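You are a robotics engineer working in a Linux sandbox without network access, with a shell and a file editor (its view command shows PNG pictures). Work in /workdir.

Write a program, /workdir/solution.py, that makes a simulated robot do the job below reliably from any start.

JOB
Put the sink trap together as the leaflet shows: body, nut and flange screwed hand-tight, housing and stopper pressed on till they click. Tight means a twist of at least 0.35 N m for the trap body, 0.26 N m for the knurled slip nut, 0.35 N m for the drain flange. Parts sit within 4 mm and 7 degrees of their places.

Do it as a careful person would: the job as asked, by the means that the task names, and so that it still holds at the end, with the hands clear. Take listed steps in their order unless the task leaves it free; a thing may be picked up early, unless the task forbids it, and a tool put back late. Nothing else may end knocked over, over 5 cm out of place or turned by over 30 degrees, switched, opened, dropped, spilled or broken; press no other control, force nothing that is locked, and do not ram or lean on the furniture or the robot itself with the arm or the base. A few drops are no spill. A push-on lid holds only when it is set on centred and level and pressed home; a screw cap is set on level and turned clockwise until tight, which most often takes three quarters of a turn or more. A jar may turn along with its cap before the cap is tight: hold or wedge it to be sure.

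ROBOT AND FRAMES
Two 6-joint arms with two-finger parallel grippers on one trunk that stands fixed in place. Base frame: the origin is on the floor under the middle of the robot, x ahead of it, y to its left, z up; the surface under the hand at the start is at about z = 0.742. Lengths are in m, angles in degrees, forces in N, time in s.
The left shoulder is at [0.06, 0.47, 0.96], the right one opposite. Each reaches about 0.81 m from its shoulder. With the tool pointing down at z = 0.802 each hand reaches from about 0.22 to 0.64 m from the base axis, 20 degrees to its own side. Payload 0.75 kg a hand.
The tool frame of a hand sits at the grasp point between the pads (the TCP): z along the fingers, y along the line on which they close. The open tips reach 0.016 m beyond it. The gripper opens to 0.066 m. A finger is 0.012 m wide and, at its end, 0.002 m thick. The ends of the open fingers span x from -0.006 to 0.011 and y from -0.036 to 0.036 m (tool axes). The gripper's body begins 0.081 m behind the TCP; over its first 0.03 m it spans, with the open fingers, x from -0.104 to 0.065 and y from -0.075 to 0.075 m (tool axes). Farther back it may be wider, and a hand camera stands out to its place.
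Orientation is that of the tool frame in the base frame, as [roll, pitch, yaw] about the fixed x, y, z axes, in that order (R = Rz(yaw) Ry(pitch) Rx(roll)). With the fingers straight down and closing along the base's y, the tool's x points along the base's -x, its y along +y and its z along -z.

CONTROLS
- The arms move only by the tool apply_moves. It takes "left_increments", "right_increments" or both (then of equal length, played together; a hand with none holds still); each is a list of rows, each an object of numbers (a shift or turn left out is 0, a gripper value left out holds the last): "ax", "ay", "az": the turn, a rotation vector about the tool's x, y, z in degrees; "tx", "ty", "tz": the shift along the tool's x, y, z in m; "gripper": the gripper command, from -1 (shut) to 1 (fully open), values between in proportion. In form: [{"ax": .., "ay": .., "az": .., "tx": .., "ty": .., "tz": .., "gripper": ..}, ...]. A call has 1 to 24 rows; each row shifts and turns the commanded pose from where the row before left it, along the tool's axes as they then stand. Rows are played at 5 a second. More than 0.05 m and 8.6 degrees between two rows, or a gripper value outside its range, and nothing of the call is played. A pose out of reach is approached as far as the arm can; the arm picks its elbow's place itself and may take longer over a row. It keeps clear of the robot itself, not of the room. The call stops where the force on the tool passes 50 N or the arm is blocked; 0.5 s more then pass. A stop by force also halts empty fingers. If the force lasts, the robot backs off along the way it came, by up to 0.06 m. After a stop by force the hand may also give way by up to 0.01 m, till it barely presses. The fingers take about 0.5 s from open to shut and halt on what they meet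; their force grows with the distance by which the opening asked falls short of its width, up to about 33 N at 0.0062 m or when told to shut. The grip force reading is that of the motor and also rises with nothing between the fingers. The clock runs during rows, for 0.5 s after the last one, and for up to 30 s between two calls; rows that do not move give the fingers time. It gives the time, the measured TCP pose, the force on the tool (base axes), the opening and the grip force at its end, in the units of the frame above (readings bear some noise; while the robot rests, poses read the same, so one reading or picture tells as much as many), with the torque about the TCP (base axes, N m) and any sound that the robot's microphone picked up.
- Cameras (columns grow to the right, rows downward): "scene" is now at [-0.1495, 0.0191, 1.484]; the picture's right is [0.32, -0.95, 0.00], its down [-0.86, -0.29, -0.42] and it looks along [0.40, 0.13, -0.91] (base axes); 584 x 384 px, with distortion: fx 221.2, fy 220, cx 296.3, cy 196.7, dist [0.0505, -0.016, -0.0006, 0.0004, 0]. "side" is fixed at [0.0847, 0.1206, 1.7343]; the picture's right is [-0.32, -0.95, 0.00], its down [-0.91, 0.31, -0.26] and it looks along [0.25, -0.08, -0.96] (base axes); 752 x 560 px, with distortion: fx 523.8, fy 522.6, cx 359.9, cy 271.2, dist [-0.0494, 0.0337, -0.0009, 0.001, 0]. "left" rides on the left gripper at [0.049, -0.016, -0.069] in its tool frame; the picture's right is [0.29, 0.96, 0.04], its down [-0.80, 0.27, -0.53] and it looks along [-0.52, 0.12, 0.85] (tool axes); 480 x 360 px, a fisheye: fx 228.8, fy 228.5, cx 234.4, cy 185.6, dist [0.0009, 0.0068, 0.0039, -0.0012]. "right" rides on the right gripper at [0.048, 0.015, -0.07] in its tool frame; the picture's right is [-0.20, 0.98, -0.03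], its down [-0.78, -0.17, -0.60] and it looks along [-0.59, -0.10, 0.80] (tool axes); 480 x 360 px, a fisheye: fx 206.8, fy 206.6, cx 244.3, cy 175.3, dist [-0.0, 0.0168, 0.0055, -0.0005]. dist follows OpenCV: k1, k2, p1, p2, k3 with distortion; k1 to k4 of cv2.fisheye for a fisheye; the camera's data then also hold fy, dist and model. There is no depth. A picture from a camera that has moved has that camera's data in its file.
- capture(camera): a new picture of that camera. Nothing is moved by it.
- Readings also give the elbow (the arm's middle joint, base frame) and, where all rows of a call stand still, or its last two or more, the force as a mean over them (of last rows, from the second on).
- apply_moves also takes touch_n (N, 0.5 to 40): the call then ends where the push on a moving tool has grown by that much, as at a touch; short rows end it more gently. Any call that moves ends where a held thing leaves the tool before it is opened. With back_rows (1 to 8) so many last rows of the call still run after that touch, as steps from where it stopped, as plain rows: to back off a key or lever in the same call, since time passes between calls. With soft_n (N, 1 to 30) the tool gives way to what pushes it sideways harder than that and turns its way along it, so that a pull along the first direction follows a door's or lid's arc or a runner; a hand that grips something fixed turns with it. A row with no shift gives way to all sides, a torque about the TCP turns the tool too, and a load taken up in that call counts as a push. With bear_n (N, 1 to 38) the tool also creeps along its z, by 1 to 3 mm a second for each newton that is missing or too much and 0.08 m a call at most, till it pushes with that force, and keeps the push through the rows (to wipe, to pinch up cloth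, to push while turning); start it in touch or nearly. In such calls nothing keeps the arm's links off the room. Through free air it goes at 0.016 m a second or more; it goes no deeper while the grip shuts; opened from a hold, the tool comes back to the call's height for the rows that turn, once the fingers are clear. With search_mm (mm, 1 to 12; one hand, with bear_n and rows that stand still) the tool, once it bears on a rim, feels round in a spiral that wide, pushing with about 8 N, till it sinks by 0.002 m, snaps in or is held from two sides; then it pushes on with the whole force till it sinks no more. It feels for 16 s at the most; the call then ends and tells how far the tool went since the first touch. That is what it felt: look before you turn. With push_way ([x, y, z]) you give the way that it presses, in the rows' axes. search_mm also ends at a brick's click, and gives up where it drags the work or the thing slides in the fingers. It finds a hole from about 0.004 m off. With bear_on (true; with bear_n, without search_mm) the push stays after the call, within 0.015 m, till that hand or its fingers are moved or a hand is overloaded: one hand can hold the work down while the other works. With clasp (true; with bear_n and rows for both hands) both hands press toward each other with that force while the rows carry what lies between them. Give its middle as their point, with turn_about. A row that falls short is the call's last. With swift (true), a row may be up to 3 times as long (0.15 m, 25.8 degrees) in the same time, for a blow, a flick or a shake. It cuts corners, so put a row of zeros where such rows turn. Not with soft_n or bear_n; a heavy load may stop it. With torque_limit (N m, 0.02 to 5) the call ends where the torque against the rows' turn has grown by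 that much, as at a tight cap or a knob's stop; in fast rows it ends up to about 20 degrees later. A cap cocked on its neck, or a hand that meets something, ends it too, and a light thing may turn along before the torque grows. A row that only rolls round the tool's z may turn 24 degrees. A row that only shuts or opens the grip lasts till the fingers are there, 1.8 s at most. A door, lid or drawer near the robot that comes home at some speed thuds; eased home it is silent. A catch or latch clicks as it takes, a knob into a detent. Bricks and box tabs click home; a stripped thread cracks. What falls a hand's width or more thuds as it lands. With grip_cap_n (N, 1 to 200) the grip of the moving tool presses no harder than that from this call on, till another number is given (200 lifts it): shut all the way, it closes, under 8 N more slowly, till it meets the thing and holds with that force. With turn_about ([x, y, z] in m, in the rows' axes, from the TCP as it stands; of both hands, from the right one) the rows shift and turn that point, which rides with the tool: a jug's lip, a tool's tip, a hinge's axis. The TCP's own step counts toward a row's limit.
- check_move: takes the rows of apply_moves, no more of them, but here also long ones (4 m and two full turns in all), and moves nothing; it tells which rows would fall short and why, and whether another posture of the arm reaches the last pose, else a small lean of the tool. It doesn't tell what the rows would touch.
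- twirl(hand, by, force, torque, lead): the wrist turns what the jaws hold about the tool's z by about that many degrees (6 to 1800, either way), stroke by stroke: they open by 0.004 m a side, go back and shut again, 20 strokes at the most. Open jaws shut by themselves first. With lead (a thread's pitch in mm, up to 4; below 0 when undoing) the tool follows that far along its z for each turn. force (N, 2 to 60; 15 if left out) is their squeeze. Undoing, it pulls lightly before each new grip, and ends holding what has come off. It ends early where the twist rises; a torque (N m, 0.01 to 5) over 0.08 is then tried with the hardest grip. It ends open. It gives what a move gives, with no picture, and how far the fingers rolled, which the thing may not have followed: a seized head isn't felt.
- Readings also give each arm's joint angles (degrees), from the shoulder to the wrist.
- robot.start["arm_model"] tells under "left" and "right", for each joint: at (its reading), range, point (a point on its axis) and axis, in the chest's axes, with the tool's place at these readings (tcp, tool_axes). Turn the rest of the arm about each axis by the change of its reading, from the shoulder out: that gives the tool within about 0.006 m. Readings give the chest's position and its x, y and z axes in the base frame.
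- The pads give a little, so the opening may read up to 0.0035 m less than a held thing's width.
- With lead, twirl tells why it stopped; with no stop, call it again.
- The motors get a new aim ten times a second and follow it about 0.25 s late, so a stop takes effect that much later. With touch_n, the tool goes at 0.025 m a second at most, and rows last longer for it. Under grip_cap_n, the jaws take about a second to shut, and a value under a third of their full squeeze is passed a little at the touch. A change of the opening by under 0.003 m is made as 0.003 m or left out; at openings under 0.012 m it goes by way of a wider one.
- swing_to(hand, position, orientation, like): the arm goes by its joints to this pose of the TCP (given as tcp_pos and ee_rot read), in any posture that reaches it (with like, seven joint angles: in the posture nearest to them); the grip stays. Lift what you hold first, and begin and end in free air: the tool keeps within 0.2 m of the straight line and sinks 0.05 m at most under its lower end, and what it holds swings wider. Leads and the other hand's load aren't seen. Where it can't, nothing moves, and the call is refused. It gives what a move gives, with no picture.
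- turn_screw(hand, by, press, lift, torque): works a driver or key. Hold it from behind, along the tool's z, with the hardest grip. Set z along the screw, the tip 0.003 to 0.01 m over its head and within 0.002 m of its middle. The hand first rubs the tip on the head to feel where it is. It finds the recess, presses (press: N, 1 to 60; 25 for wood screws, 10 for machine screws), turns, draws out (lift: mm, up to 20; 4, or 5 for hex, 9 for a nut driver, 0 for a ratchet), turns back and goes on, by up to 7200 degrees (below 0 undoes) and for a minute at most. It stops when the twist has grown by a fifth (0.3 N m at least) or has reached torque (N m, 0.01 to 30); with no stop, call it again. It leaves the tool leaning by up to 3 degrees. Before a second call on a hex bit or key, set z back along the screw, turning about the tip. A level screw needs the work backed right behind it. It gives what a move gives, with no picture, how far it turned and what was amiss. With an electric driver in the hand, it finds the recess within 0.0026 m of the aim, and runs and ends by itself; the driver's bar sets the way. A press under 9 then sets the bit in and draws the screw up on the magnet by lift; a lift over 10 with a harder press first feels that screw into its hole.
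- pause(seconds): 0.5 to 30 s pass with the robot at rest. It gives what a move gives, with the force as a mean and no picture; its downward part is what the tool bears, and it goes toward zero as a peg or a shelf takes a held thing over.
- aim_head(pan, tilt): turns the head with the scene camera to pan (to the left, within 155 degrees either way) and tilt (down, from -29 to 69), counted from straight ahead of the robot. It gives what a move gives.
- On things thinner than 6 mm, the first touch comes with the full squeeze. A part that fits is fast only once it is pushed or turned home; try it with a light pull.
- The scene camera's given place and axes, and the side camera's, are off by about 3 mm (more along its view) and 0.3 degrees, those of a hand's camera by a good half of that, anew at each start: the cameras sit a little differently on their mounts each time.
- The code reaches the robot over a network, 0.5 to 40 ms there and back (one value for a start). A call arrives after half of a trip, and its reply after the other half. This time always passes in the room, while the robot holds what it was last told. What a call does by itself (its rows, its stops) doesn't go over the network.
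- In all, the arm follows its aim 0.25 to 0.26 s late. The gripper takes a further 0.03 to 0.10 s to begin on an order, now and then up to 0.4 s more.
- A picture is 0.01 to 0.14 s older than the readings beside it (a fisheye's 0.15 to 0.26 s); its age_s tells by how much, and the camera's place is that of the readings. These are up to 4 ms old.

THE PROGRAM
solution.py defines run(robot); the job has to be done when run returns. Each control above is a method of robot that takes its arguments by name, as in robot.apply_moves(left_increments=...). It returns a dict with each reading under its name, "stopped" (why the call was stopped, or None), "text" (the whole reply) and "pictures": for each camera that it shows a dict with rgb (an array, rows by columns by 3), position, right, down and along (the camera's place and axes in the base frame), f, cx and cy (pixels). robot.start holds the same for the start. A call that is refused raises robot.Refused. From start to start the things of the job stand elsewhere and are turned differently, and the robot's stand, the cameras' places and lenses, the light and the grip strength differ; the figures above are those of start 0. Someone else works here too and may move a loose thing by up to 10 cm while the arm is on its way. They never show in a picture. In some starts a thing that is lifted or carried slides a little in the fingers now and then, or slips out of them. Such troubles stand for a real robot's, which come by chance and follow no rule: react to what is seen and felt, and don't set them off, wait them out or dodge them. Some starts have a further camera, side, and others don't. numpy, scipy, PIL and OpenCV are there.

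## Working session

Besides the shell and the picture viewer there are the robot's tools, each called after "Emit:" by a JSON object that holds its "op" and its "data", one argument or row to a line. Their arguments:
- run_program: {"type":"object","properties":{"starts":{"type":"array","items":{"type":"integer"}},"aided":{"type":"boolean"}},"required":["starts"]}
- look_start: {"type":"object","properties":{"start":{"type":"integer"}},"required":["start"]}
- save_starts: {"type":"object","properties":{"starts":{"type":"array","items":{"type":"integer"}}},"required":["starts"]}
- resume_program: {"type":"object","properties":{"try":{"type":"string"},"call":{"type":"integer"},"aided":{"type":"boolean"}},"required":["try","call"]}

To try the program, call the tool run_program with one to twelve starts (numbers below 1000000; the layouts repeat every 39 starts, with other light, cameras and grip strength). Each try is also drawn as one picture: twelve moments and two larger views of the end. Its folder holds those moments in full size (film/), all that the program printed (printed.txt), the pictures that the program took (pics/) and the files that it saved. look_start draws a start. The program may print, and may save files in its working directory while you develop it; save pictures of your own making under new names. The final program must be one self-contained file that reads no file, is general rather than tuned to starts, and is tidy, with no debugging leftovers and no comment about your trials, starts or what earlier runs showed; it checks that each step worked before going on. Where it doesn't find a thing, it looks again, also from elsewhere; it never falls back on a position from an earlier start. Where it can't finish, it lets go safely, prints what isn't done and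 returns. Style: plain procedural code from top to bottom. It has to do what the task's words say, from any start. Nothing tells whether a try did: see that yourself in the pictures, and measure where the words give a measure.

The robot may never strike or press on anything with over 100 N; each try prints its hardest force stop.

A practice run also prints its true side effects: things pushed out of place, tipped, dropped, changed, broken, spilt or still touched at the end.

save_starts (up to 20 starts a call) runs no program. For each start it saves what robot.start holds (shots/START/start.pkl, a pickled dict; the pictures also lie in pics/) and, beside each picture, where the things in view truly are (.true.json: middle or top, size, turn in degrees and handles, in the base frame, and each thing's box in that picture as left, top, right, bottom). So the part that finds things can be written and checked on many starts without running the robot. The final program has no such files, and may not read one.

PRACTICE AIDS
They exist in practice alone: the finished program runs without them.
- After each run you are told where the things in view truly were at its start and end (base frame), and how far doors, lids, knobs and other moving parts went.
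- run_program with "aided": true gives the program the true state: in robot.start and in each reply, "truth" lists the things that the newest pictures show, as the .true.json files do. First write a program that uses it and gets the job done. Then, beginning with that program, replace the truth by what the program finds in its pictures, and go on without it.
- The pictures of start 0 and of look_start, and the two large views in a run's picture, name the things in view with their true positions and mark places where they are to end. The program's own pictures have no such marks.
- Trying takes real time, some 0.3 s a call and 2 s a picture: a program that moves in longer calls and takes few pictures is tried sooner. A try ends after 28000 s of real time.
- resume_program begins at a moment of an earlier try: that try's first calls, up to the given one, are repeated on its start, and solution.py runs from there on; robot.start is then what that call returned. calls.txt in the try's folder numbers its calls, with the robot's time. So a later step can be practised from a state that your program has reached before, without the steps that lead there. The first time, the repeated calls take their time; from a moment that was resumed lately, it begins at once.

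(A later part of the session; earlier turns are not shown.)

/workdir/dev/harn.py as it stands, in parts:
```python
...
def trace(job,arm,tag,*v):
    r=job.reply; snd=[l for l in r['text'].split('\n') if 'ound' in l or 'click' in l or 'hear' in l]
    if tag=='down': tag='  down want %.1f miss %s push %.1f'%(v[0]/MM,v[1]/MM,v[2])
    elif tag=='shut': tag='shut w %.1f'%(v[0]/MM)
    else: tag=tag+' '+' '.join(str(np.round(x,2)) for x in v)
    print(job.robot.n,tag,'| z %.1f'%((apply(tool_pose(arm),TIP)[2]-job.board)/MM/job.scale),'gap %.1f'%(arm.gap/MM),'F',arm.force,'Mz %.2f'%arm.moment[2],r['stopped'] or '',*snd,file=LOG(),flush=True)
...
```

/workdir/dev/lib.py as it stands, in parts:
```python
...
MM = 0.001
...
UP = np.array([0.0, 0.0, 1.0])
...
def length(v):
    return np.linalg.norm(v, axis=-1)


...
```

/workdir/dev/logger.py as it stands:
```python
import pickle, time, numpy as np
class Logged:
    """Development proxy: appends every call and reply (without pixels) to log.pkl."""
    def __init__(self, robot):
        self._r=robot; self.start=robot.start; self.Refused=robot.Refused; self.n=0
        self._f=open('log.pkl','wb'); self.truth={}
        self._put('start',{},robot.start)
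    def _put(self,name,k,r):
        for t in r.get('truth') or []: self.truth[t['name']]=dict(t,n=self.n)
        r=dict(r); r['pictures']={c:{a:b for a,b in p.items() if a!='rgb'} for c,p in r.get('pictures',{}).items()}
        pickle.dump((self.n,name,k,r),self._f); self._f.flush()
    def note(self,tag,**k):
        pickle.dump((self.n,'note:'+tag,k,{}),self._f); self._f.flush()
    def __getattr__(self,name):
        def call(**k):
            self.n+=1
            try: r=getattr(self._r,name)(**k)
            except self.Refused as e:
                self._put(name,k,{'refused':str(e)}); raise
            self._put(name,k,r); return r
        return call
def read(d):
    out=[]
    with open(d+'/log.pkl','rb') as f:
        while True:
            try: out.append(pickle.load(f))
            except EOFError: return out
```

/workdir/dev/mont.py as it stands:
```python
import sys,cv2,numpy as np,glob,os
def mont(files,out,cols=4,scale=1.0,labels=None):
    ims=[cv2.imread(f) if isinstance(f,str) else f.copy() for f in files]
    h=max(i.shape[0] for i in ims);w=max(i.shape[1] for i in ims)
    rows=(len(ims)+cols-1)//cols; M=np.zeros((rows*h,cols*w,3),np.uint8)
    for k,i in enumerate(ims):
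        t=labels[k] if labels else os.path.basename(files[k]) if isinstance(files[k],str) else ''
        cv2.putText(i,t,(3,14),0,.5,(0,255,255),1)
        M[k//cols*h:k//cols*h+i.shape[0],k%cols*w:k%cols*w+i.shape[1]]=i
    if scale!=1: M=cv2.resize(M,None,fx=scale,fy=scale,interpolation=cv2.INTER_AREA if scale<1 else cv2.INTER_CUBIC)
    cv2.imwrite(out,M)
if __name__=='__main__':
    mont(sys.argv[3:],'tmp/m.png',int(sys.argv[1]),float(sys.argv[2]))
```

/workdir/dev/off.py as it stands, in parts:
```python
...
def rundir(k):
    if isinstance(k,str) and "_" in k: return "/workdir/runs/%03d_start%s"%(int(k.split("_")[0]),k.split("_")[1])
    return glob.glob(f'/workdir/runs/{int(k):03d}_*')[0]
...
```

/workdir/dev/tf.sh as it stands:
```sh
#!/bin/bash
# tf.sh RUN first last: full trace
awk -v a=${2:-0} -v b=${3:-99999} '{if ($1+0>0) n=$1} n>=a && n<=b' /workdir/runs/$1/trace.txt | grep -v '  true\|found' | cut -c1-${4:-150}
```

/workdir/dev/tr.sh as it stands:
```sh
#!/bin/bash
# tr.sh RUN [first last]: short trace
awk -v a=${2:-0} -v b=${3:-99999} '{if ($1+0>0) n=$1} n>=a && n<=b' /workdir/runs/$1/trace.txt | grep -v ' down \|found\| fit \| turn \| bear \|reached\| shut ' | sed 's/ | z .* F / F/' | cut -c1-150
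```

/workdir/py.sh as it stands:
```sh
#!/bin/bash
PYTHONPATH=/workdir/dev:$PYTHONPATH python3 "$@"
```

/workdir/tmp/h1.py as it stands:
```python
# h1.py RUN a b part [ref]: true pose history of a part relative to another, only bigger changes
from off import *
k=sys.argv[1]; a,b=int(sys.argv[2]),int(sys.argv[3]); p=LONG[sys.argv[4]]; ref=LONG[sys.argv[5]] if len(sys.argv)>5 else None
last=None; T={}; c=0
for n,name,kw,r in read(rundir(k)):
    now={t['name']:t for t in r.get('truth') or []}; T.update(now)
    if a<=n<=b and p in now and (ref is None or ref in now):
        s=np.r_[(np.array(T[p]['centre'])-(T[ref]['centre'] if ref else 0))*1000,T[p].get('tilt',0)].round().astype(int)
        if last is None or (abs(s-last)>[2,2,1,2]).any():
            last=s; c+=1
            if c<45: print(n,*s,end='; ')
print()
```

```bash
cd /workdir && dev/tf.sh 050_start7 250 262 | cut -c1-150; echo; dev/tf.sh 052_start7 290 320 | grep -B9 reached | cut -c1-150; echo; grep -B2 "ring felt" runs/044_start4/trace.txt | grep down | cut -c1-150
```

```text
250   down want 2.5 miss [-0.21  0.24  4.53] push 0.4 | z 69.5 gap 44.0 F [ 1.70 -0.40  1.60] Mz 0.00 
251   down want 2.0 miss [-0.22  0.07  2.43] push 0.1 | z 67.2 gap 44.0 F [ 0.80  0.50  1.60] Mz -0.02 
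252   down want 2.0 miss [ 0.41 -0.27  0.94] push 0.3 | z 65.6 gap 44.0 F [ 0.40  0.50  0.90] Mz 0.02 
253   down want 1.2 miss [-0.27 -0.29 -0.17] push 0.2 | z 64.4 gap 44.0 F [ 1.10 -1.60  1.20] Mz -0.02 
254   down want 2.0 miss [-0.73  0.09 23.00] push 0.2 | z 62.8 gap 44.0 F [ 0.30 -1.40  2.00] Mz 0.01 
255   down want 2.0 miss [-0.98  0.62 19.01] push 0.0 | z 58.5 gap 44.0 F [-1.50 -0.20  0.90] Mz -0.01 
256   down want 2.2 miss [-1.38  0.45 16.52] push 0.0 | z 55.9 gap 44.0 F [-0.90  0.30  0.70] Mz 0.01 
257   down want 3.2 miss [-0.71  0.10 14.54] push 0.6 | z 53.7 gap 44.0 F [ 0.20  0.30  1.90] Mz 0.04 
258   down want 4.0 miss [-0.58 -0.02 12.32] push 1.2 | z 51.4 gap 44.2 F [-0.40  1.10  3.30] Mz 0.07 
259   down want 4.9 miss [ 0.80 -0.27  8.54] push 1.1 | z 47.3 gap 44.2 F [-1.90  1.80  5.40] Mz 0.03 
260   down want 2.0 miss [ 1.02 -0.07  7.63] push 2.2 | z 46.3 gap 44.2 F [-2.30  1.50  7.70] Mz -0.01 
261   down want 2.0 miss [ 1.37 -0.41  7.53] push 4.1 | z 46.2 gap 44.2 F [-1.40  3.30 10.30] Mz 0.00 
262   down want 2.0 miss [ 1.40 -0.72  6.82] push 5.4 | z 45.5 gap 44.2 F [-1.90  3.00 13.40] Mz 0.00 
262 reached 38.7 | z 45.5 gap 44.2 F [-1.90  3.00 13.40] Mz 0.00 
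262 ring felt 3.32 | z 45.5 gap 44.2 F [-1.90  3.00 13.40] Mz 0.00 

307   down want 2.0 miss [ 0.07 -0.03 18.29] push 0.0 | z 57.8 gap 44.0 F [ 1.20 -0.80  1.10] Mz -0.01 
308   down want 2.6 miss [-0.11 -0.04 15.70] push 0.0 | z 55.0 gap 44.0 F [ 1.10 -1.10  1.20] Mz -0.02 
309   down want 3.6 miss [-0.06  0.12 12.20] push 0.1 | z 51.3 gap 44.0 F [ 1.30 -0.30  2.00] Mz -0.01 
310   down want 4.9 miss [ 0.17  0.00  8.00] push 0.4 | z 46.8 gap 44.0 F [ 1.40 -0.90  1.80] Mz -0.03 
311   down want 3.2 miss [ 0.60 -0.31  6.80] push 2.4 | z 45.5 gap 44.0 F [-0.10  0.10  5.30] Mz 0.01 
312   down want 2.0 miss [ 0.71 -0.33  6.69] push 4.3 | z 45.4 gap 44.0 F [ 0.30  0.60  8.60] Mz 0.01 
313   down want 2.0 miss [ 0.85 -0.66  5.91] push 5.5 | z 44.5 gap 44.0 F [  0.70   0.60  13.60] Mz -0.01 
314   down want 2.0 miss [ 0.77 -0.68  4.70] push 3.1 | z 43.2 gap 44.0 F [-0.20 -0.20  9.60] Mz 0.00 
315   down want 2.0 miss [ 0.93 -0.72  3.79] push 4.2 | z 42.3 gap 44.0 F [ 1.20 -0.80 14.10] Mz 0.03 
315 reached 38.7 | z 42.3 gap 44.0 F [ 1.20 -0.80 14.10] Mz 0.03 

323   down want 2.0 miss [ 0.13  1.08  6.49] push 5.2 | z 44.4 gap 43.9 F [-1.10 -0.40 14.20] Mz 0.00 
351   down want 2.0 miss [ 0.81  0.10  6.56] push 6.6 | z 44.3 gap 43.9 F [-2.60 -3.80 15.50] Mz -0.05 
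396   down want 2.0 miss [ 0.78  0.61  5.68] push 7.4 | z 43.3 gap 43.9 F [-0.60 -0.70 15.20] Mz 0.02 
425   down want 2.0 miss [ 0.61  0.54  5.66] push 6.2 | z 43.2 gap 44.3 F [-2.60 -3.10 14.60] Mz -0.08 
460   down want 2.0 miss [ 0.52  0.56  5.58] push 6.1 | z 43.0 gap 43.9 F [-1.60 -2.40 14.80] Mz -0.02 
488   down want 2.0 miss [ 0.10 -0.43  6.06] push 8.5 | z 43.5 gap 44.1 F [-7.00 -7.30 15.70] Mz -0.06 
516   down want 2.0 miss [ 1.14  1.14  5.26] push 7.8 | z 42.6 gap 44.3 F [-4.70 -3.30 17.30] Mz -0.01 
555   down want 2.0 miss [ 0.26  1.21  5.24] push 7.5 | z 42.6 gap 44.6 F [-2.90 -2.40 17.30] Mz -0.05 
590   down want 2.0 miss [ 0.73  0.87  4.89] push 6.2 | z 42.2 gap 43.9 F [ 0.30 -0.60 15.10] Mz -0.03 
617   down want 2.0 miss [ 1.12  1.08  5.03] push 5.8 | z 42.4 gap 43.9 F [-1.10 -1.70 14.00] Mz -0.05 
690   down want 2.0 miss [-0.42  0.45  5.20] push 6.6 | z 42.5 gap 43.7 F [-5.90 -5.00 14.30] Mz -0.06 
721   down want 2.0 miss [-0.06  0.63  4.97] push 8.4 | z 42.2 gap 44.6 F [-6.90 -7.70 16.40] Mz 0.00 
759   down want 2.0 miss [-0.18 -0.25  5.15] push 7.9 | z 42.3 gap 43.9 F [-8.40 -6.70 15.80] Mz -0.05 
787   down want 2.0 miss [ 0.78  0.24  4.70] push 5.7 | z 41.9 gap 44.5 F [-0.70 -2.10 15.40] Mz -0.01 
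1289   down want 2.0 miss [ 0.39  0.78  4.53] push 7.7 | z 103.5 gap 32.4 F [-1.90 -1.90 16.40] Mz 0.01 
1743   down want 2.0 miss [ 0.44  0.83  4.67] push 5.4 | z 166.7 gap 40.3 F [  1.40   2.30  15.00] Mz -0.03 
```

```bash
cd /workdir && cat tmp/k1.py; cat > tmp/k3.py <<'E'
from off import *
import re
for k in sys.argv[1:]:
    out=[]
    for l in open(rundir(k)+'/trace.txt'):
        w=l.split()
        if '===== take' in l: cur=w[3]
        if ' hooked ' in l:
            m,f=[np.array(x.split(),float) for x in re.findall(r'\[(.*?)\]',l)[:2]]
            out.append('%s@%s %.1f %.1f z%.1f'%(cur[0],w[0],m@f,m@np.cross(UP,f),m[2]))
    print(k,'; '.join(out))
E
./py.sh tmp/k3.py 42_0 42_15 42_5 42_8 44_1 44_15 44_2 44_4 44_6 44_7 44_8 44_9 50_6 50_7 50_8 50_9
```

```text
import sys,re,glob
for d in sys.argv[1:]:
    L=open('/workdir/runs/%s/trace.txt'%d).read().split('\n'); out=[]
    for i,l in enumerate(L):
        m=re.search(r'===== take (gasket|washer|seal) (\w+) ([\d.]+)',l)
        if not m: continue
        fits=[]
        for x in L[i+1:]:
            if 'hooked' in x or 'TROUBLE' in x: break
            f=re.search(r'fit %s x1 (\w*) score ([\d.]+) moved \[(.*?)\].*err \[(.*?)\]'%m[1],x)
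            if f: fits.append((f[2][2:],float(f[3].split()[2]),float(f[4].split()[2])))
        if len(fits)>2: out.append('%s%s%d take %s dz%+.1f e%+.1f last %s e%+.1f/%s e%+.1f'%(m[1][0],m[2][0].upper(),float(m[3]),*fits[0],fits[-2][0],fits[-2][2],fits[-1][0],fits[-1][2]))
    print(d[:3],d[9:],' | '.join(out))
42_0 g@265 -0.8 -0.5 z-9.6; w@659 -2.8 -1.1 z-10.1; s@1140 -1.4 0.3 z-9.6
42_15 g@214 -0.1 -0.2 z-9.7
42_5 g@230 -1.7 -0.4 z-9.4; w@676 -2.3 -0.7 z-9.5; s@1243 -1.1 0.3 z-10.3
42_8 g@285 -1.5 -0.8 z-9.3
44_1 g@288 0.1 -0.8 z-8.8; w@734 -1.3 -0.6 z-9.5; s@1185 -1.8 -0.4 z-9.3
44_15 g@222 -1.4 0.1 z-8.8; w@634 -2.3 -0.3 z-10.4; s@1114 -1.3 0.7 z-10.2
44_2 g@348 -1.1 -0.3 z-9.5; w@745 -2.3 0.6 z-9.6; s@1199 -1.5 -0.6 z-9.7
44_4 g@292 -1.4 -0.3 z-10.2; w@1256 -1.5 -0.4 z-8.6; s@1721 -2.7 0.1 z-9.3
44_6 g@224 -0.4 0.4 z-8.8; w@666 -1.9 -0.5 z-10.1
44_7 g@218 -1.4 0.1 z-10.1
44_8 g@222 -0.2 -0.0 z-10.4
44_9 g@220 -0.6 0.9 z-8.9
50_6 g@274 -1.2 -0.6 z-10.0; w@681 -0.6 -0.6 z-9.8; s@1194 -2.2 0.1 z-8.7
50_7 g@225 -1.3 -0.5 z-8.8; w@1472 -2.5 0.3 z-8.3; s@1934 -2.9 0.2 z-8.6
50_8 g@233 -1.6 -1.1 z-7.9; w@648 -2.0 0.4 z-8.1; s@1171 -0.5 -0.2 z-8.9
50_9 g@251 -1.7 -0.2 z-10.0; w@662 -0.6 1.5 z-8.7; s@2020 0.2 1.3 z-7.3; s@2303 -2.8 0.0 z-8.2
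```

```bash
cd /workdir && dev/tr.sh 050_start9 1957 2400 | cut -c1-130; ./py.sh tmp/h1.py 50_9 1957 2500 housing; ./py.sh tmp/h1.py 50_9 2000 2500 seal housing;  ./py.sh tmp/h1.py 50_9 1400 2500 washer cup; ./py.sh tmp/h1.py 50_9 1800 2500 nut cup
```

```text
1957 ===== take seal left 30.0 88.93 -58.84 1.84 F[ 1.50  0.00 -1.90] Mz -0.02 
2020 hooked [ 0.46 -1.23 -7.28] [-0.86 -0.52 -0.00] F[ 0.80 -2.80  5.20] Mz -0.03 
2030 ring seen 0.0 0.0 0.0 F[-1.20 -1.00  0.20] Mz 0.01 
2042 ring felt -4.41 F[-1.50 -1.40  0.70] Mz -0.01 
2050 ring seen 0.0 0.0 0.0 F[ 2.40  2.80 -0.80] Mz 0.02 
2050 TROUBLE the seal isn't felt in its seat ['add_part', 'seat_ring']
  true cup [390.00 -80.00 741.25] yaw -2.0 tilt 0 @ 2051
  true strainer [ 0.00 -0.97  9.04] yaw 49.0 tilt 0 @ 2051
  true gasket [  0.00   0.00  40.05] yaw 65.0 tilt 0 @ 2051
  true body [-0.62  0.22 42.72] yaw 167.0 tilt 0 @ 2051
  true pipe [  0.00   0.00  67.24] yaw 26.0 tilt 0 @ 2051
  true washer [  0.00   0.00  98.82] yaw 76.0 tilt 0 @ 2051
  true nut [  0.00   0.00  90.88] yaw 48.0 tilt 0 @ 2051
  true housing [   0.00    0.00  128.01] yaw 101.0 tilt 0 @ 2051
  true seal [-21.39 -16.53 137.21] yaw 135.0 tilt 95 @ 2051
  true flange [ -29.16 -102.07   -0.05] yaw -81.0 tilt 0 @ 2051
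  true stopper [-113.74 -122.48   -3.50] yaw 30.0 tilt 0 @ 2051
2095 shows on trap 0.34 [  0.53  -0.13 164.46] F[ 4.37  2.95  0.15] Mz 0.01 
2132 shows on trap 0.32 [  0.45  -0.80 164.06] F[ 4.23  2.66 -0.02] Mz -0.02 
2138 ring seen 0.0 0.0 0.0 F[ 1.70  1.20  0.30] Mz -0.01 
2150 ring felt -3.66 F[ 0.70  0.70  1.60] Mz -0.01 
2158 ring seen 0.0 0.0 0.0 F[ 1.60  1.70 -1.40] Mz 0.01 
2158 TROUBLE the seal isn't felt in its seat ['add_part', 'seat_ring']
  true cup [390.00 -80.00 741.25] yaw -2.0 tilt 0 @ 2159
  true strainer [ 0.00 -0.97  9.04] yaw 49.0 tilt 0 @ 2159
  true gasket [  0.00   0.00  40.05] yaw 65.0 tilt 0 @ 2159
  true body [-0.62  0.22 42.72] yaw 167.0 tilt 0 @ 2159
  true pipe [  0.00   0.00  67.24] yaw 26.0 tilt 0 @ 2159
  true washer [  0.00   0.00  98.82] yaw 76.0 tilt 0 @ 2159
  true nut [  0.00   0.00  90.88] yaw 48.0 tilt 0 @ 2159
  true housing [   0.00    0.00  128.01] yaw 101.0 tilt 0 @ 2159
  true seal [-40.83 -35.00   0.14] yaw 175.0 tilt 180 @ 2159
  true flange [ -29.16 -102.07   -0.05] yaw -81.0 tilt 0 @ 2159
  true stopper [-113.74 -122.48   -3.50] yaw 30.0 tilt 0 @ 2159
2203 shows on trap 0.34 [  0.24  -0.21 164.46] F[ 4.46  3.20 -0.16] Mz -0.06 
2203 ===== take seal right 40.0 335.29 49.46 17.48 F[ 4.46  3.20 -0.16] Mz -0.06 
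2221 TROUBLE the right arm was stopped: stopped in row 6 (right hand): the held thing left the tool; the commanded pose is now the
  true cup [391.00 -77.00 741.25] yaw -5.0 tilt 0 @ 2222
  true strainer [ 0.97 -0.97  9.04] yaw 46.0 tilt 0 @ 2222
  true gasket [  0.97   0.00  40.05] yaw 62.0 tilt 0 @ 2222
  true body [  0.07   0.03  42.72] yaw 163.0 tilt 0 @ 2222
  true pipe [  0.97   0.00  67.24] yaw 22.0 tilt 0 @ 2222
  true washer [  0.00   0.00  98.82] yaw 73.0 tilt 0 @ 2222
  true nut [  0.00   0.00  90.88] yaw 44.0 tilt 0 @ 2222
  true housing [   0.97    0.00  128.01] yaw 97.0 tilt 0 @ 2222
  true seal [-51.52 -15.55   0.14] yaw 156.0 tilt 180 @ 2222
  true flange [ -30.14 -104.99   -0.05] yaw -81.0 tilt 0 @ 2222
  true stopper [-114.71 -125.40   -3.50] yaw 30.0 tilt 0 @ 2222
2266 shows on trap 0.35 [  0.48  -0.02 164.32] F[ 4.30  3.05  0.02] Mz 0.01 
2266 ===== take seal right 40.0 338.1 49.51 4.87 F[ 4.30  3.05  0.02] Mz 0.01 
2303 hooked [ 2.11 -1.82 -8.20] [-0.76  0.65  0.00] F[-0.20  0.40  0.40] Mz 0.00 
2311 ring seen 0.0 0.0 0.0 F[-0.50 -1.20  0.00] Mz 0.01 
2326 ring felt -0.86 F[  1.30   1.70  14.00] Mz -0.04 
2334 TROUBLE the housing doesn't show where it was ['add_part', 'seat_ring', 'look_down', 'check_trap']
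  true cup [367.00 -22.00 742.25] yaw 42.0 tilt 90 @ 2335
  true strainer [-29.16  34.02  -6.51] yaw 28.0 tilt 98 @ 2335
  true gasket [-9.72 11.67 25.47] yaw 42.0 tilt 90 @ 2335
  true body [-41.95  36.62   5.78] yaw -137.0 tilt 90 @ 2335
  true pipe [-58.33  65.13 -13.44] yaw 44.0 tilt 94 @ 2335
  true washer [-50.55  56.38  22.03] yaw 42.0 tilt 90 @ 2335
  true nut [-49.58  54.44  17.00] yaw 42.0 tilt 90 @ 2335
  true housing [-86.52  97.21   1.64] yaw 38.0 tilt 94 @ 2335
  true seal [-98.18 109.85  17.64] yaw -139.0 tilt 86 @ 2335
  true flange [  -6.80 -158.45   -1.03] yaw -81.0 tilt 0 @ 2335
  true stopper [ -91.38 -178.87   -4.47] yaw 30.0 tilt 0 @ 2335
1957 390 -80 893 0; 2221 392 -77 893 0; 2327 277 77 764 93; 
2000 -1 -3 36 5; 2001 -1 -3 33 5; 2002 -1 -3 31 5; 2003 -1 -3 29 5; 2005 -2 -4 55 5; 2006 -1 -4 42 5; 2007 -1 -4 38 5; 2009 0 -5 36 5; 2010 -1 -5 34 5; 2011 -1 -5 32 5; 2012 -1 -5 29 5; 2015 -2 -5 25 5; 2017 -2 -5 23 4; 2021 -1 -7 21 13; 2042 -3 -9 20 16; 2043 -4 -10 20 19; 2044 -21 -17 -1 84; 2045 -22 -17 -7 95; 2152 -42 -36 -148 180; 2218 -46 -33 -147 180; 2219 -45 -31 -123 180; 2221 -54 -16 -148 180; 2282 -61 -14 -148 180; 2283 -61 -14 -124 177; 2285 -28 54 49 177; 2286 -23 56 40 178; 2288 20 15 38 177; 2290 1 3 56 174; 2291 0 2 42 174; 2292 -1 2 40 174; 2294 -1 2 36 174; 2296 -1 2 32 174; 2297 -1 2 30 174; 2299 -1 2 28 173; 2300 -2 2 25 174; 2302 -1 3 23 173; 2303 1 0 22 174; 2304 1 0 18 178; 2327 -12 14 0 87; 
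1400 2 1 115 24; 1420 3 -1 119 11; 1421 3 -1 118 16; 1422 3 -1 117 19; 1423 3 -1 117 23; 1424 3 -1 116 27; 1447 1 -2 117 23; 1449 1 -2 116 26; 1477 1 0 115 23; 1480 1 1 115 19; 1483 1 1 112 14; 1484 0 1 98 10; 1485 0 2 78 0; 1709 0 -1 78 0; 1850 0 2 78 1; 2327 -51 59 -3 91; 2328 -52 58 -1 90; 
1800 0 0 76 0; 2327 -50 58 -2 91; 2328 -51 56 0 90; 
```

```bash
cd /workdir && cat tmp/q2.py; dev/tf.sh 050_start9 2320 2330 | cut -c1-160; ./py.sh tmp/q2.py 50_9 2322 2329 housing cup; sed -n 75,205p src/20_arm.py
```

```text
from off import *
k=sys.argv[1]; a,b=int(sys.argv[2]),int(sys.argv[3]); names=sys.argv[4:]
for n,name,kw,r in read(rundir(k)):
    if a<=n<=b and 'left_tcp_pos' in r:
        h=[x for x in('left','right') if x+'_increments' in kw or kw.get('camera')==x or kw.get('hand')==x]; h=h[0] if h else 'left'
        rows=kw.get(h+'_increments',[])
        T={t['name']:t for t in r.get('truth') or []}
        print(n,name[:5],h[0],len(rows),'t%.1f'%r['t'],np.array(r[h+'_tcp_pos'])*1000,'gap',r[h+'_finger_gap'],'gf',r[h+'_gripper_force'],'F',r[h+'_wrist_force'],r.get('heard') or '',*[(x,(np.array(T[LONG[x]]['centre'])*1000).round().astype(int).tolist(),T[LONG[x]].get('tilt'),T[LONG[x]]['yaw']) for x in names if LONG[x] in T])
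2320   down want 2.0 miss [-0.29  0.19  3.45] push 0.3 | z 173.1 gap 44.6 F [ 0.30  1.70  2.10] Mz -0.02 
2321   down want 2.0 miss [-0.39 -0.40  0.73] push 0.0 | z 170.4 gap 44.6 F [ 0.80 -0.30  1.90] Mz 0.00 
2322   down want 2.0 miss [-0.27  0.11  4.86] push 0.0 | z 168.5 gap 44.6 F [ 0.00  0.20  1.60] Mz -0.02 
2323   down want 2.0 miss [ 0.56  0.34  4.05] push 1.2 | z 167.7 gap 44.6 F [-0.40 -0.40  2.30] Mz 0.01 
2324   down want 2.0 miss [ 1.63  0.17  3.25] push 2.4 | z 166.9 gap 44.6 F [  1.50   2.30  11.00] Mz 0.00 
2325   down want 2.0 miss [ 1.68  0.24  3.23] push 4.4 | z 166.9 gap 44.6 F [  2.10   2.20  13.10] Mz 0.01 
2326   down want 2.0 miss [ 1.93  0.37  3.23] push 6.4 | z 166.9 gap 44.6 F [  1.30   1.70  14.00] Mz -0.04 
2326 reached 163.8 | z 166.9 gap 44.6 F [  1.30   1.70  14.00] Mz -0.04 
2326 ring felt -0.86 | z 166.9 gap 44.6 F [  1.30   1.70  14.00] Mz -0.04 
2327 bear 0 | z 176.8 gap 44.6 F [ 1.17  0.26  4.60] Mz 0.00  heard: thud
2322 apply r 1 t3090.2 [397.00 -75.30 929.30] gap 0.0446 gf 0.2 F [0.0, 0.2, 1.6]  ('housing', [392, -77, 893], 0, 97.0) ('cup', [392, -77, 768], 0, -5.0)
2323 apply r 1 t3090.9 [397.80 -75.10 928.50] gap 0.0446 gf 0.2 F [-0.4, -0.4, 2.3]  ('housing', [392, -77, 893], 0, 97.0) ('cup', [392, -77, 768], 0, -5.0)
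2324 apply r 1 t3091.6 [398.80 -75.30 927.70] gap 0.0446 gf 0.4 F [1.5, 2.3, 11.0]  ('housing', [393, -77, 893], 1, 97.0) ('cup', [392, -77, 768], 0, -5.0)
2325 apply r 1 t3092.3 [398.80 -75.30 927.70] gap 0.0446 gf 0.1 F [2.1, 2.2, 13.1]  ('housing', [393, -77, 893], 1, 97.0) ('cup', [392, -77, 768], 0, -5.0)
2326 apply r 1 t3093.0 [399.00 -75.20 927.70] gap 0.0446 gf 0.4 F [1.3, 1.7, 14.0]  ('housing', [393, -76, 893], 1, 97.0) ('cup', [392, -77, 768], 0, -5.0)
2327 apply r 4 t3094.3 [399.30 -73.60 937.90] gap 0.0446 gf 0.0 F [0.8, 1.0, 1.5] thud ('housing', [277, 77, 764], 93, 38.0) ('cup', [364, -25, 770], 91, 41.0)
2328 apply r 1 t3095.3 [398.30 -73.20 935.80] gap 0.0587 gf 0.0 F [-2.1, -3.7, -0.3]  ('housing', [278, 78, 764], 94, 38.0) ('cup', [367, -22, 769], 90, 42.0)
2329 apply r 6 t3097.0 [398.30 -72.80 960.20] gap 0.0587 gf 0.0 F [1.6, 1.3, -2.1]  ('housing', [278, 78, 764], 94, 38.0) ('cup', [367, -22, 769], 90, 42.0)
    return np.array([0, 1.6 * arm.upper * np.sin(q[1] + arm.crank) + fore, fore, 0, hand, 0])


def joint_errors(arm, q):
    """Matrix from the joints' zero errors and the links' bending to true minus read angles."""
    return np.hstack([np.eye(6), np.diag(levers(arm, q))[:, [1, 2, 4]]])


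def true_angles(arm, read=None):
    read = arm.read if read is None else read
    return read + joint_errors(arm, read) @ arm.errors[:9]


def tool_pose(arm, read=None):
    return chain(arm, true_angles(arm, read))[0]


def read_pose(reply, name):
    return pose(Rotation.from_euler("xyz", reply[name + "_ee_rot"], degrees=True).as_matrix(),
                reply[name + "_tcp_pos"])


def take_readings(job, reply):
    """Keep what a reply tells. The tool's position sharpens the coarser joint readings."""
    job.reply = reply
    job.heard += str(reply.get("heard") or "")
    for arm in job.arms:
        q = np.delete(reply[arm.name + "_joint angles"], 2) * DEG * arm.sign
        tool, told = chain(arm, q)[0], read_pose(reply, arm.name)
        weight = np.repeat([15.0, 1.0], 3)
        miss = np.r_[told[:3, 3] - tool[:3, 3], turn_vector(told[:3, :3] @ tool[:3, :3].T)] * weight
        slope = jacobian(arm, q, tool[:3, 3]) * weight[:, None]
        arm.read = q + np.linalg.solve(slope.T @ slope + np.eye(6), slope.T @ miss)
        arm.gap = reply[arm.name + "_finger_gap"]
        arm.force = np.array(reply.get(arm.name + "_mean force", reply[arm.name + "_wrist_force"]))
        arm.moment = np.array(reply[arm.name + "_moment"])
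    return reply


def friction(arm, q):
    """How far a motor's aim gets ahead before the joint moves."""
    return (np.array([0.12, 0, 0.3, 0.1, 0.12, 0.2]) + levers(arm, q) * [0, 1.3, 0, 0, 0, 0]) * DEG + arm.play


def lead(arm, q):
    """How far the motors' aim must lie beyond the true angles q, against sag and friction."""
    sag = levers(arm, q) * [0, 1.8, 1.8, 0, 1.0, 0] * DEG
    return arm.side * friction(arm, q) - sag + arm.bias - joint_errors(arm, q) @ arm.errors[:9]


def rows_between(arm, first, last):
    """Rows that take the commanded pose from one set of motor aims to the next. The shoulder can lift
    an outstretched arm only slowly."""
    step = inverse(chain(arm, first)[0]) @ chain(arm, last)[0]
    spin = turn_vector(step[:3, :3]) / DEG
    lift = np.interp(levers(arm, first)[1], (0.5, 0.72), (6, 1)) * DEG
    if length(step[:3, 3]) > 0.048 or length(spin) > 8.5 or first[1] - last[1] > lift:
        middle = (first + last) / 2
        return rows_between(arm, first, middle) + rows_between(arm, middle, last)
    return [dict(zip(("tx", "ty", "tz", "ax", "ay", "az"), np.r_[step[:3, 3], spin].tolist()))]


def learn_lag(arm, goal):
    """Adapt the sag and friction figures to where a free move has ended."""
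    miss = np.clip(goal - true_angles(arm), -DEG, DEG) * (abs(arm.side) > 0.99)
    arm.bias += 0.4 * miss
    arm.play = np.clip(arm.play + 0.15 * miss * arm.side, -0.1 * DEG * np.array([1, 4, 3, 1, 1, 1]), 0.6 * DEG)


def play(job, arm, rows):
    """Play rows. A stop leaves the motors' aim where the arm has got to."""
    for k in range(0, len(rows), 24):
        reply = take_readings(job, job.robot.apply_moves(**{arm.name + "_increments": rows[k:k + 24]}))
        if reply["stopped"] or "out of reach" in reply["text"]:
            arm.aim = arm.read
            raise RuntimeError("the %s arm was stopped: %s" % (arm.name, reply["stopped"] or "out of reach"))


def drive(job, arm, aims, rest=0):
    """Take the motors through a list of aims."""
    rows = [row for one, two in zip([arm.aim] + aims, aims) for row in rows_between(arm, one, two)]
    play(job, arm, rows + [{"tz": 0.0}] * rest)
    arm.aim = aims[-1]


def roll(job, arm, angle, pace):
    """Turn the hand about its own axis, by at most pace a row."""
    count = int(abs(angle) / pace) + 1
    play(job, arm, [{"az": float(angle / DEG / count)}] * count)
    arm.aim = arm.aim + angle * np.eye(6)[5]


def follow(job, arm, path, free=True):
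    """Run through true joint angles, one a row."""
    aims, before = [], true_angles(arm)
    for q in path:
        arm.side = np.clip(arm.side + (q - before) / (0.08 * DEG), -1, 1)
        aims.append(q + lead(arm, q))
        before = q
    drive(job, arm, aims, rest=1)
    if free:
        learn_lag(arm, before)


def creep(job, arm, point, ahead, aside):
    """Move a point that rides on the tool ahead, and aside as far as neither shoulder nor elbow has to turn
    back. The commanded orientation stays as it is, since small turns are carried out in jerks."""
    q = true_angles(arm)
    slope = jacobian(arm, q, point)
    if abs(aside @ unit(slope[:3, 0])) > 0.15 * MM:
        side = np.sign(aside @ slope[:3, 0])
        aside = aside + 0.8 * (side - arm.side[0]) * friction(arm, q)[0] * slope[:3, 0]
        arm.side[0] = side
    along, across = np.linalg.solve(slope, np.c_[np.r_[ahead, 0, 0, 0], np.r_[aside, 0, 0, 0]]).T
    across[[1, 2, 4]] /= max(1, *(-across * arm.side / np.maximum(along * arm.side, 1e-9))[1:3])
    drive(job, arm, [solve(arm, shifted(chain(arm, arm.aim)[0], slope[:3] @ (along + across)), arm.aim, margin=False)])


def swing(job, arm, q):
    """Go to joint angles by the robot's own joint move; this also makes the motors' aim known."""
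    arm.side = np.clip(arm.side + (q - true_angles(arm)) / (0.08 * DEG), -1, 1)
    aim = q + lead(arm, q)
    tool = chain(arm, aim)[0]
    take_readings(job, job.robot.swing_to(
        hand=arm.name, position=tool[:3, 3].tolist(), like=np.insert(aim * arm.sign / DEG, 2, 0).tolist(),
        orientation=Rotation.from_matrix(tool[:3, :3]).as_euler("xyz", degrees=True).tolist()))
    arm.aim = aim


def set_fingers(job, arm, gap):
    play(job, arm, [{"gripper": float(np.clip(2 * gap / OPEN - 1, -1, 1))}])
```

```bash
cd /workdir && cat > tmp/k4.py <<'E'
from off import *
import re
for k in sys.argv[1:]:
    L={n:(kw,r) for n,name,kw,r in read(rundir(k)) if 'left_tcp_pos' in r}
    out=[]; prev=''
    for l in open(rundir(k)+'/trace.txt'):
        w=l.split()
        if '===== take' in l: cur=w[3]
        if ' bear 0 ' in l and ('ring felt' in prev or ' bear ' in prev):
            n=int(w[0]); kw,r=L[n]; h='left' if 'left_increments' in kw else 'right'
            d=(np.array(r[h+'_tcp_pos'])-L[n-1][1][h+'_tcp_pos'])/MM
            out.append('%s %.0f/%.0f'%(cur[:2],length(d[:2]),d[2]))
            if n==2327:
                print(np.array([[x.get(a,0) for a in('tx','ty','tz','ax','ay','az')] for x in kw[h+'_increments']])*[1e3,1e3,1e3,1,1,1]); print(L[n-1][1][h+'_joint angles'],r[h+'_joint angles'],r['text'])
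        prev=l
    print(k,'; '.join(out[:6]+out[6:][-3:]))
E
./py.sh tmp/k4.py 42_0 42_5 44_1 44_15 44_2 44_4 50_6 50_7 50_8 50_9
```

```text
42_0 ga 1/1; wa 1/0; ho 0/0; se 1/0; fl 0/0; st 1/0
42_5 ga 1/0; ga 0/0; wa 1/0; ho 1/0; se 0/0; fl 0/0; st 0/0
44_1 ga 0/0; ga 0/0; wa 0/0; ho 0/1; se 0/0; fl 0/0; fl 0/0; st 1/0
44_15 ga 0/0; wa 1/2; ho 0/0; se 0/0; fl 0/0; fl 0/-0
44_2 ga 0/0; wa 0/0; ho 0/0; se 0/2; fl 0/-0; st 0/0
44_4 ga 0/-0; ga 0/0; ga 0/1; ga 0/1; ga 0/0; ga 1/1; se 1/2; fl 0/-0; st 0/0
50_6 ga 0/0; wa 0/0; ho 0/0; se 0/1; fl 0/-0; st 1/0
50_7 ga 0/0; wa 0/0; ho 0/0; se 0/0; fl 0/0; st 1/0
50_8 ga 0/0; wa 0/0; ho 1/1; se 0/0; fl 0/0; fl 0/0; st 1/1
[[-1.48 -1.24 -8.47  0.10 -0.92  0.03]
 [-1.47 -1.26 -8.48  0.11 -0.92  0.03]
 [ 0.00  0.00  0.00  0.00  0.00  0.00]
 [ 0.00  0.00  0.00  0.00  0.00  0.00]]
[49.8, 35.8, 0.0, 62.0, -1.2, 82.3, 0.1] [49.9, 34.9, 0.0, 61.8, -1.2, 82.4, 0.1] t: 3094.3
left_tcp_pos: [0.4344, 0.5018, 1.0842]
left_ee_rot: [-179.4, 4.5, -173.7]
left_wrist_force: [0.3, 0.2, -1.2]
left_mean force: [1.36, 0.44, -1.36]
left_moment: [0.02, -0.09, 0.01]
left_finger_gap: 0.066
left_gripper_force: 0.0
left_joint angles: [-5.1, 0.3, 0.0, 85.2, 0.5, 90.0, 1.1]
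left_elbow: [0.1209, 0.4749, 1.26]
right_tcp_pos: [0.3993, -0.0736, 0.9379]
right_ee_rot: [-178.8, 1.0, -130.0]
right_wrist_force: [0.8, 1.0, 1.5]
right_mean force: [1.17, 0.26, 4.6]
right_moment: [-0.12, -0.01, 0.0]
right_finger_gap: 0.0446
right_gripper_force: 0.0
right_joint angles: [49.9, 34.9, 0.0, 61.8, -1.2, 82.4, 0.1]
right_elbow: [0.2021, -0.301, 1.172]
right joints allow a turn about the tool's z of: [170.0, -170.0]
chest position: [0.0, 0.0003, 0.9598]
chest axes: [[1.0, 0.0, 0.0001], [0.0, 1.0, -0.0001], [-0.0001, 0.0001, 1.0]]
head pan, tilt: [-3.8, 56.9]
heard: thud
50_9 ga 0/0; wa 1/1; wa 1/0; wa 0/0; wa 0/0; wa 0/2; se 1/0; se 0/-0; se 2/10
```

```bash
cd /workdir && grep -n "came_from\|see_gasket\|centre_gasket\|set_on" src/*.py dev/*.py | cut -c1-140; sed -n 150,233p src/55_find.py
```

```text
src/70_look.py:126:def see_gasket(job, shots, seat):
src/75_grasp.py:103:    arm.came_from = Record(target=part.frame, then=grasp.yaw)
src/80_build.py:75:def set_on(job, part):
src/80_build.py:160:def centre_gasket(job, angle):
src/80_build.py:178:        lift, *slope = see_gasket(job, shots, top) if ring.name == "gasket" else np.zeros(3)
src/80_build.py:187:            centre_gasket(job, angle)
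src/80_build.py:367:            set_on(job, part)
src/90_run.py:10:            set_down(job, arm, arm.came_from)
dev/lib.py:1303:def see_gasket(job, shots, seat):
dev/lib.py:1423:    arm.came_from = Record(target=part.frame, then=grasp.yaw)
dev/lib.py:1582:def set_on(job, part):
dev/lib.py:1667:def centre_gasket(job, angle):
dev/lib.py:1685:        lift, *slope = see_gasket(job, shots, top) if ring.name == "gasket" else np.zeros(3)
dev/lib.py:1694:            centre_gasket(job, angle)
dev/lib.py:1874:            set_on(job, part)
dev/lib.py:1887:            set_down(job, arm, arm.came_from)
    points = points[(above > 0.02) & (above < 0.27) & (points[:, 0] > 0.3) & ((apart > 0.06) | (above > 0.1))]
    job.scenery = KDTree(np.vstack([job.leaflet, points[KDTree(points).query(points, 5)[0][:, 4] < 0.04]]))
    job.rails = [job.parts[name].frame[:3, 3].copy() for name in RINGS]
    corners = cv2.convexHull(np.float32(places[places[:, 2] > job.board - BOARD / 2, :2]))[:, 0]
    job.board_outline = np.c_[corners, np.full(len(corners), job.board)]


def find_everything(job):
    """Look round with both arms; learn their errors from the pictures, and find all the parts in them."""
    for arm in job.arms:
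        swing(job, arm, PARKED)
    shots = [shot for arm in job.arms for shot in survey(job, arm)]
    spots = calibrate(job, shots).points
    job.leaflet = leaflet_spots(spots)
    measure_seal(job, shots)
    job.parts = {name: make_part(name, pose(np.eye(3), MIDDLE + job.board * UP)) for name in SHAPES}
    missing = locate(job, shots, list(SHAPES))
    map_surroundings(job, spots)
    if missing:
        look_again(job, job.parts[missing[0]])
        map_surroundings(job, spots)


def still_there(job, shots, part):
    trial = examine(job, shots, part, part.frame)
    trace_found(job, trial)
    if trial.merit > PLAIN:
        part.frame = trial.frame
    return trial.merit > PLAIN


def as_one(job, parts):
    """Parts that stand in one another, the cup first, as one part."""
    tubes = np.vstack([part.shape + (part.frame - parts[0].frame)[2, 3] / job.scale * np.array([0, 0, 1, 1, 0, 0])
                       for part in parts if part.name not in RINGS + ("strainer",)])
    return Record(name="trap", shape=tubes[tubes[:, 3].argsort()], frame=parts[0].frame, hand=None)


def on_top(job, part, height):
    return copy_at(part, pose(np.eye(3), on_axis(job, height)))


def find_trap(job, shots, top, lost):
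    """Find the trap, with or without a further part on top, where it stood or else anywhere on the table."""
    traps = [as_one(job, trap_parts(job) + more) for more in ([], [top])]
    trials = [examine(job, shots, trap, trap.frame) for trap in traps]
    if max(trial.merit for trial in trials) < PLAIN:
        trials += [examine(job, shots, trap, frame) for trap in traps
                   for frame in search(job, shots, trap, [np.eye(4)], lost + job.built)]
    best = max(trials, key=lambda trial: trial.merit)
    trace_found(job, *trials)
    if best.merit > LIKELY:
        centre_trap(job, best.frame[:3, 3])
    return best.merit > LIKELY


def shows_on_trap(job, shots, top):
    """Whether a part shows on the trap. A ring can't be told from the shoulder that it lies on."""
    views = nearest_views(shots, top_of(job, top))
    rough_fit(job, views, [top], trap_parts(job), 3 * MM, 4 * MM)
    score = fit_parts(job, views, [top], trap_parts(job), doubt=1.5 * MM, lift=1 * MM)
    trace(job, job.worker, "shows on trap", score, (top.frame[:3, 3] - on_axis(job, 0)) / MM)
    return top.name not in RINGS and score > SURE


def look_again(job, part):
    """Look over the whole board for what has moved or fallen, and from elsewhere if the trap or the part whose
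    turn it is doesn't show. That part may have come off the trap, or have dropped into its place on it."""
    shots = []
    height = height_of(job, part.frame[:3, 3]) if part.name in job.built else STEPS[part.name].rest
    job.built = [name for name in job.built if name != part.name]
    for turned in (0, 60):
        shots += [shot for arm in job.arms for shot in look_round(job, arm, turned)]
        lost = [name for name in SHAPES if name not in job.built and not still_there(job, shots, job.parts[name])]
        if job.built and not find_trap(job, shots, on_top(job, part, height), lost):
            continue
        on_trap = job.built and part.name in lost and shows_on_trap(job, shots, on_top(job, part, height))
        missing = locate(job, shots, [name for name in lost if name != part.name or not on_trap])
        if on_trap or job.built and turned and part.name in missing:
            put_at(job, part, height)
            job.built.append(part.name)
        if part.name in job.built or part.name not in missing:
            return
    raise RuntimeError("the pictures don't show the %s" % ("trap standing" if job.built else part.name))
```

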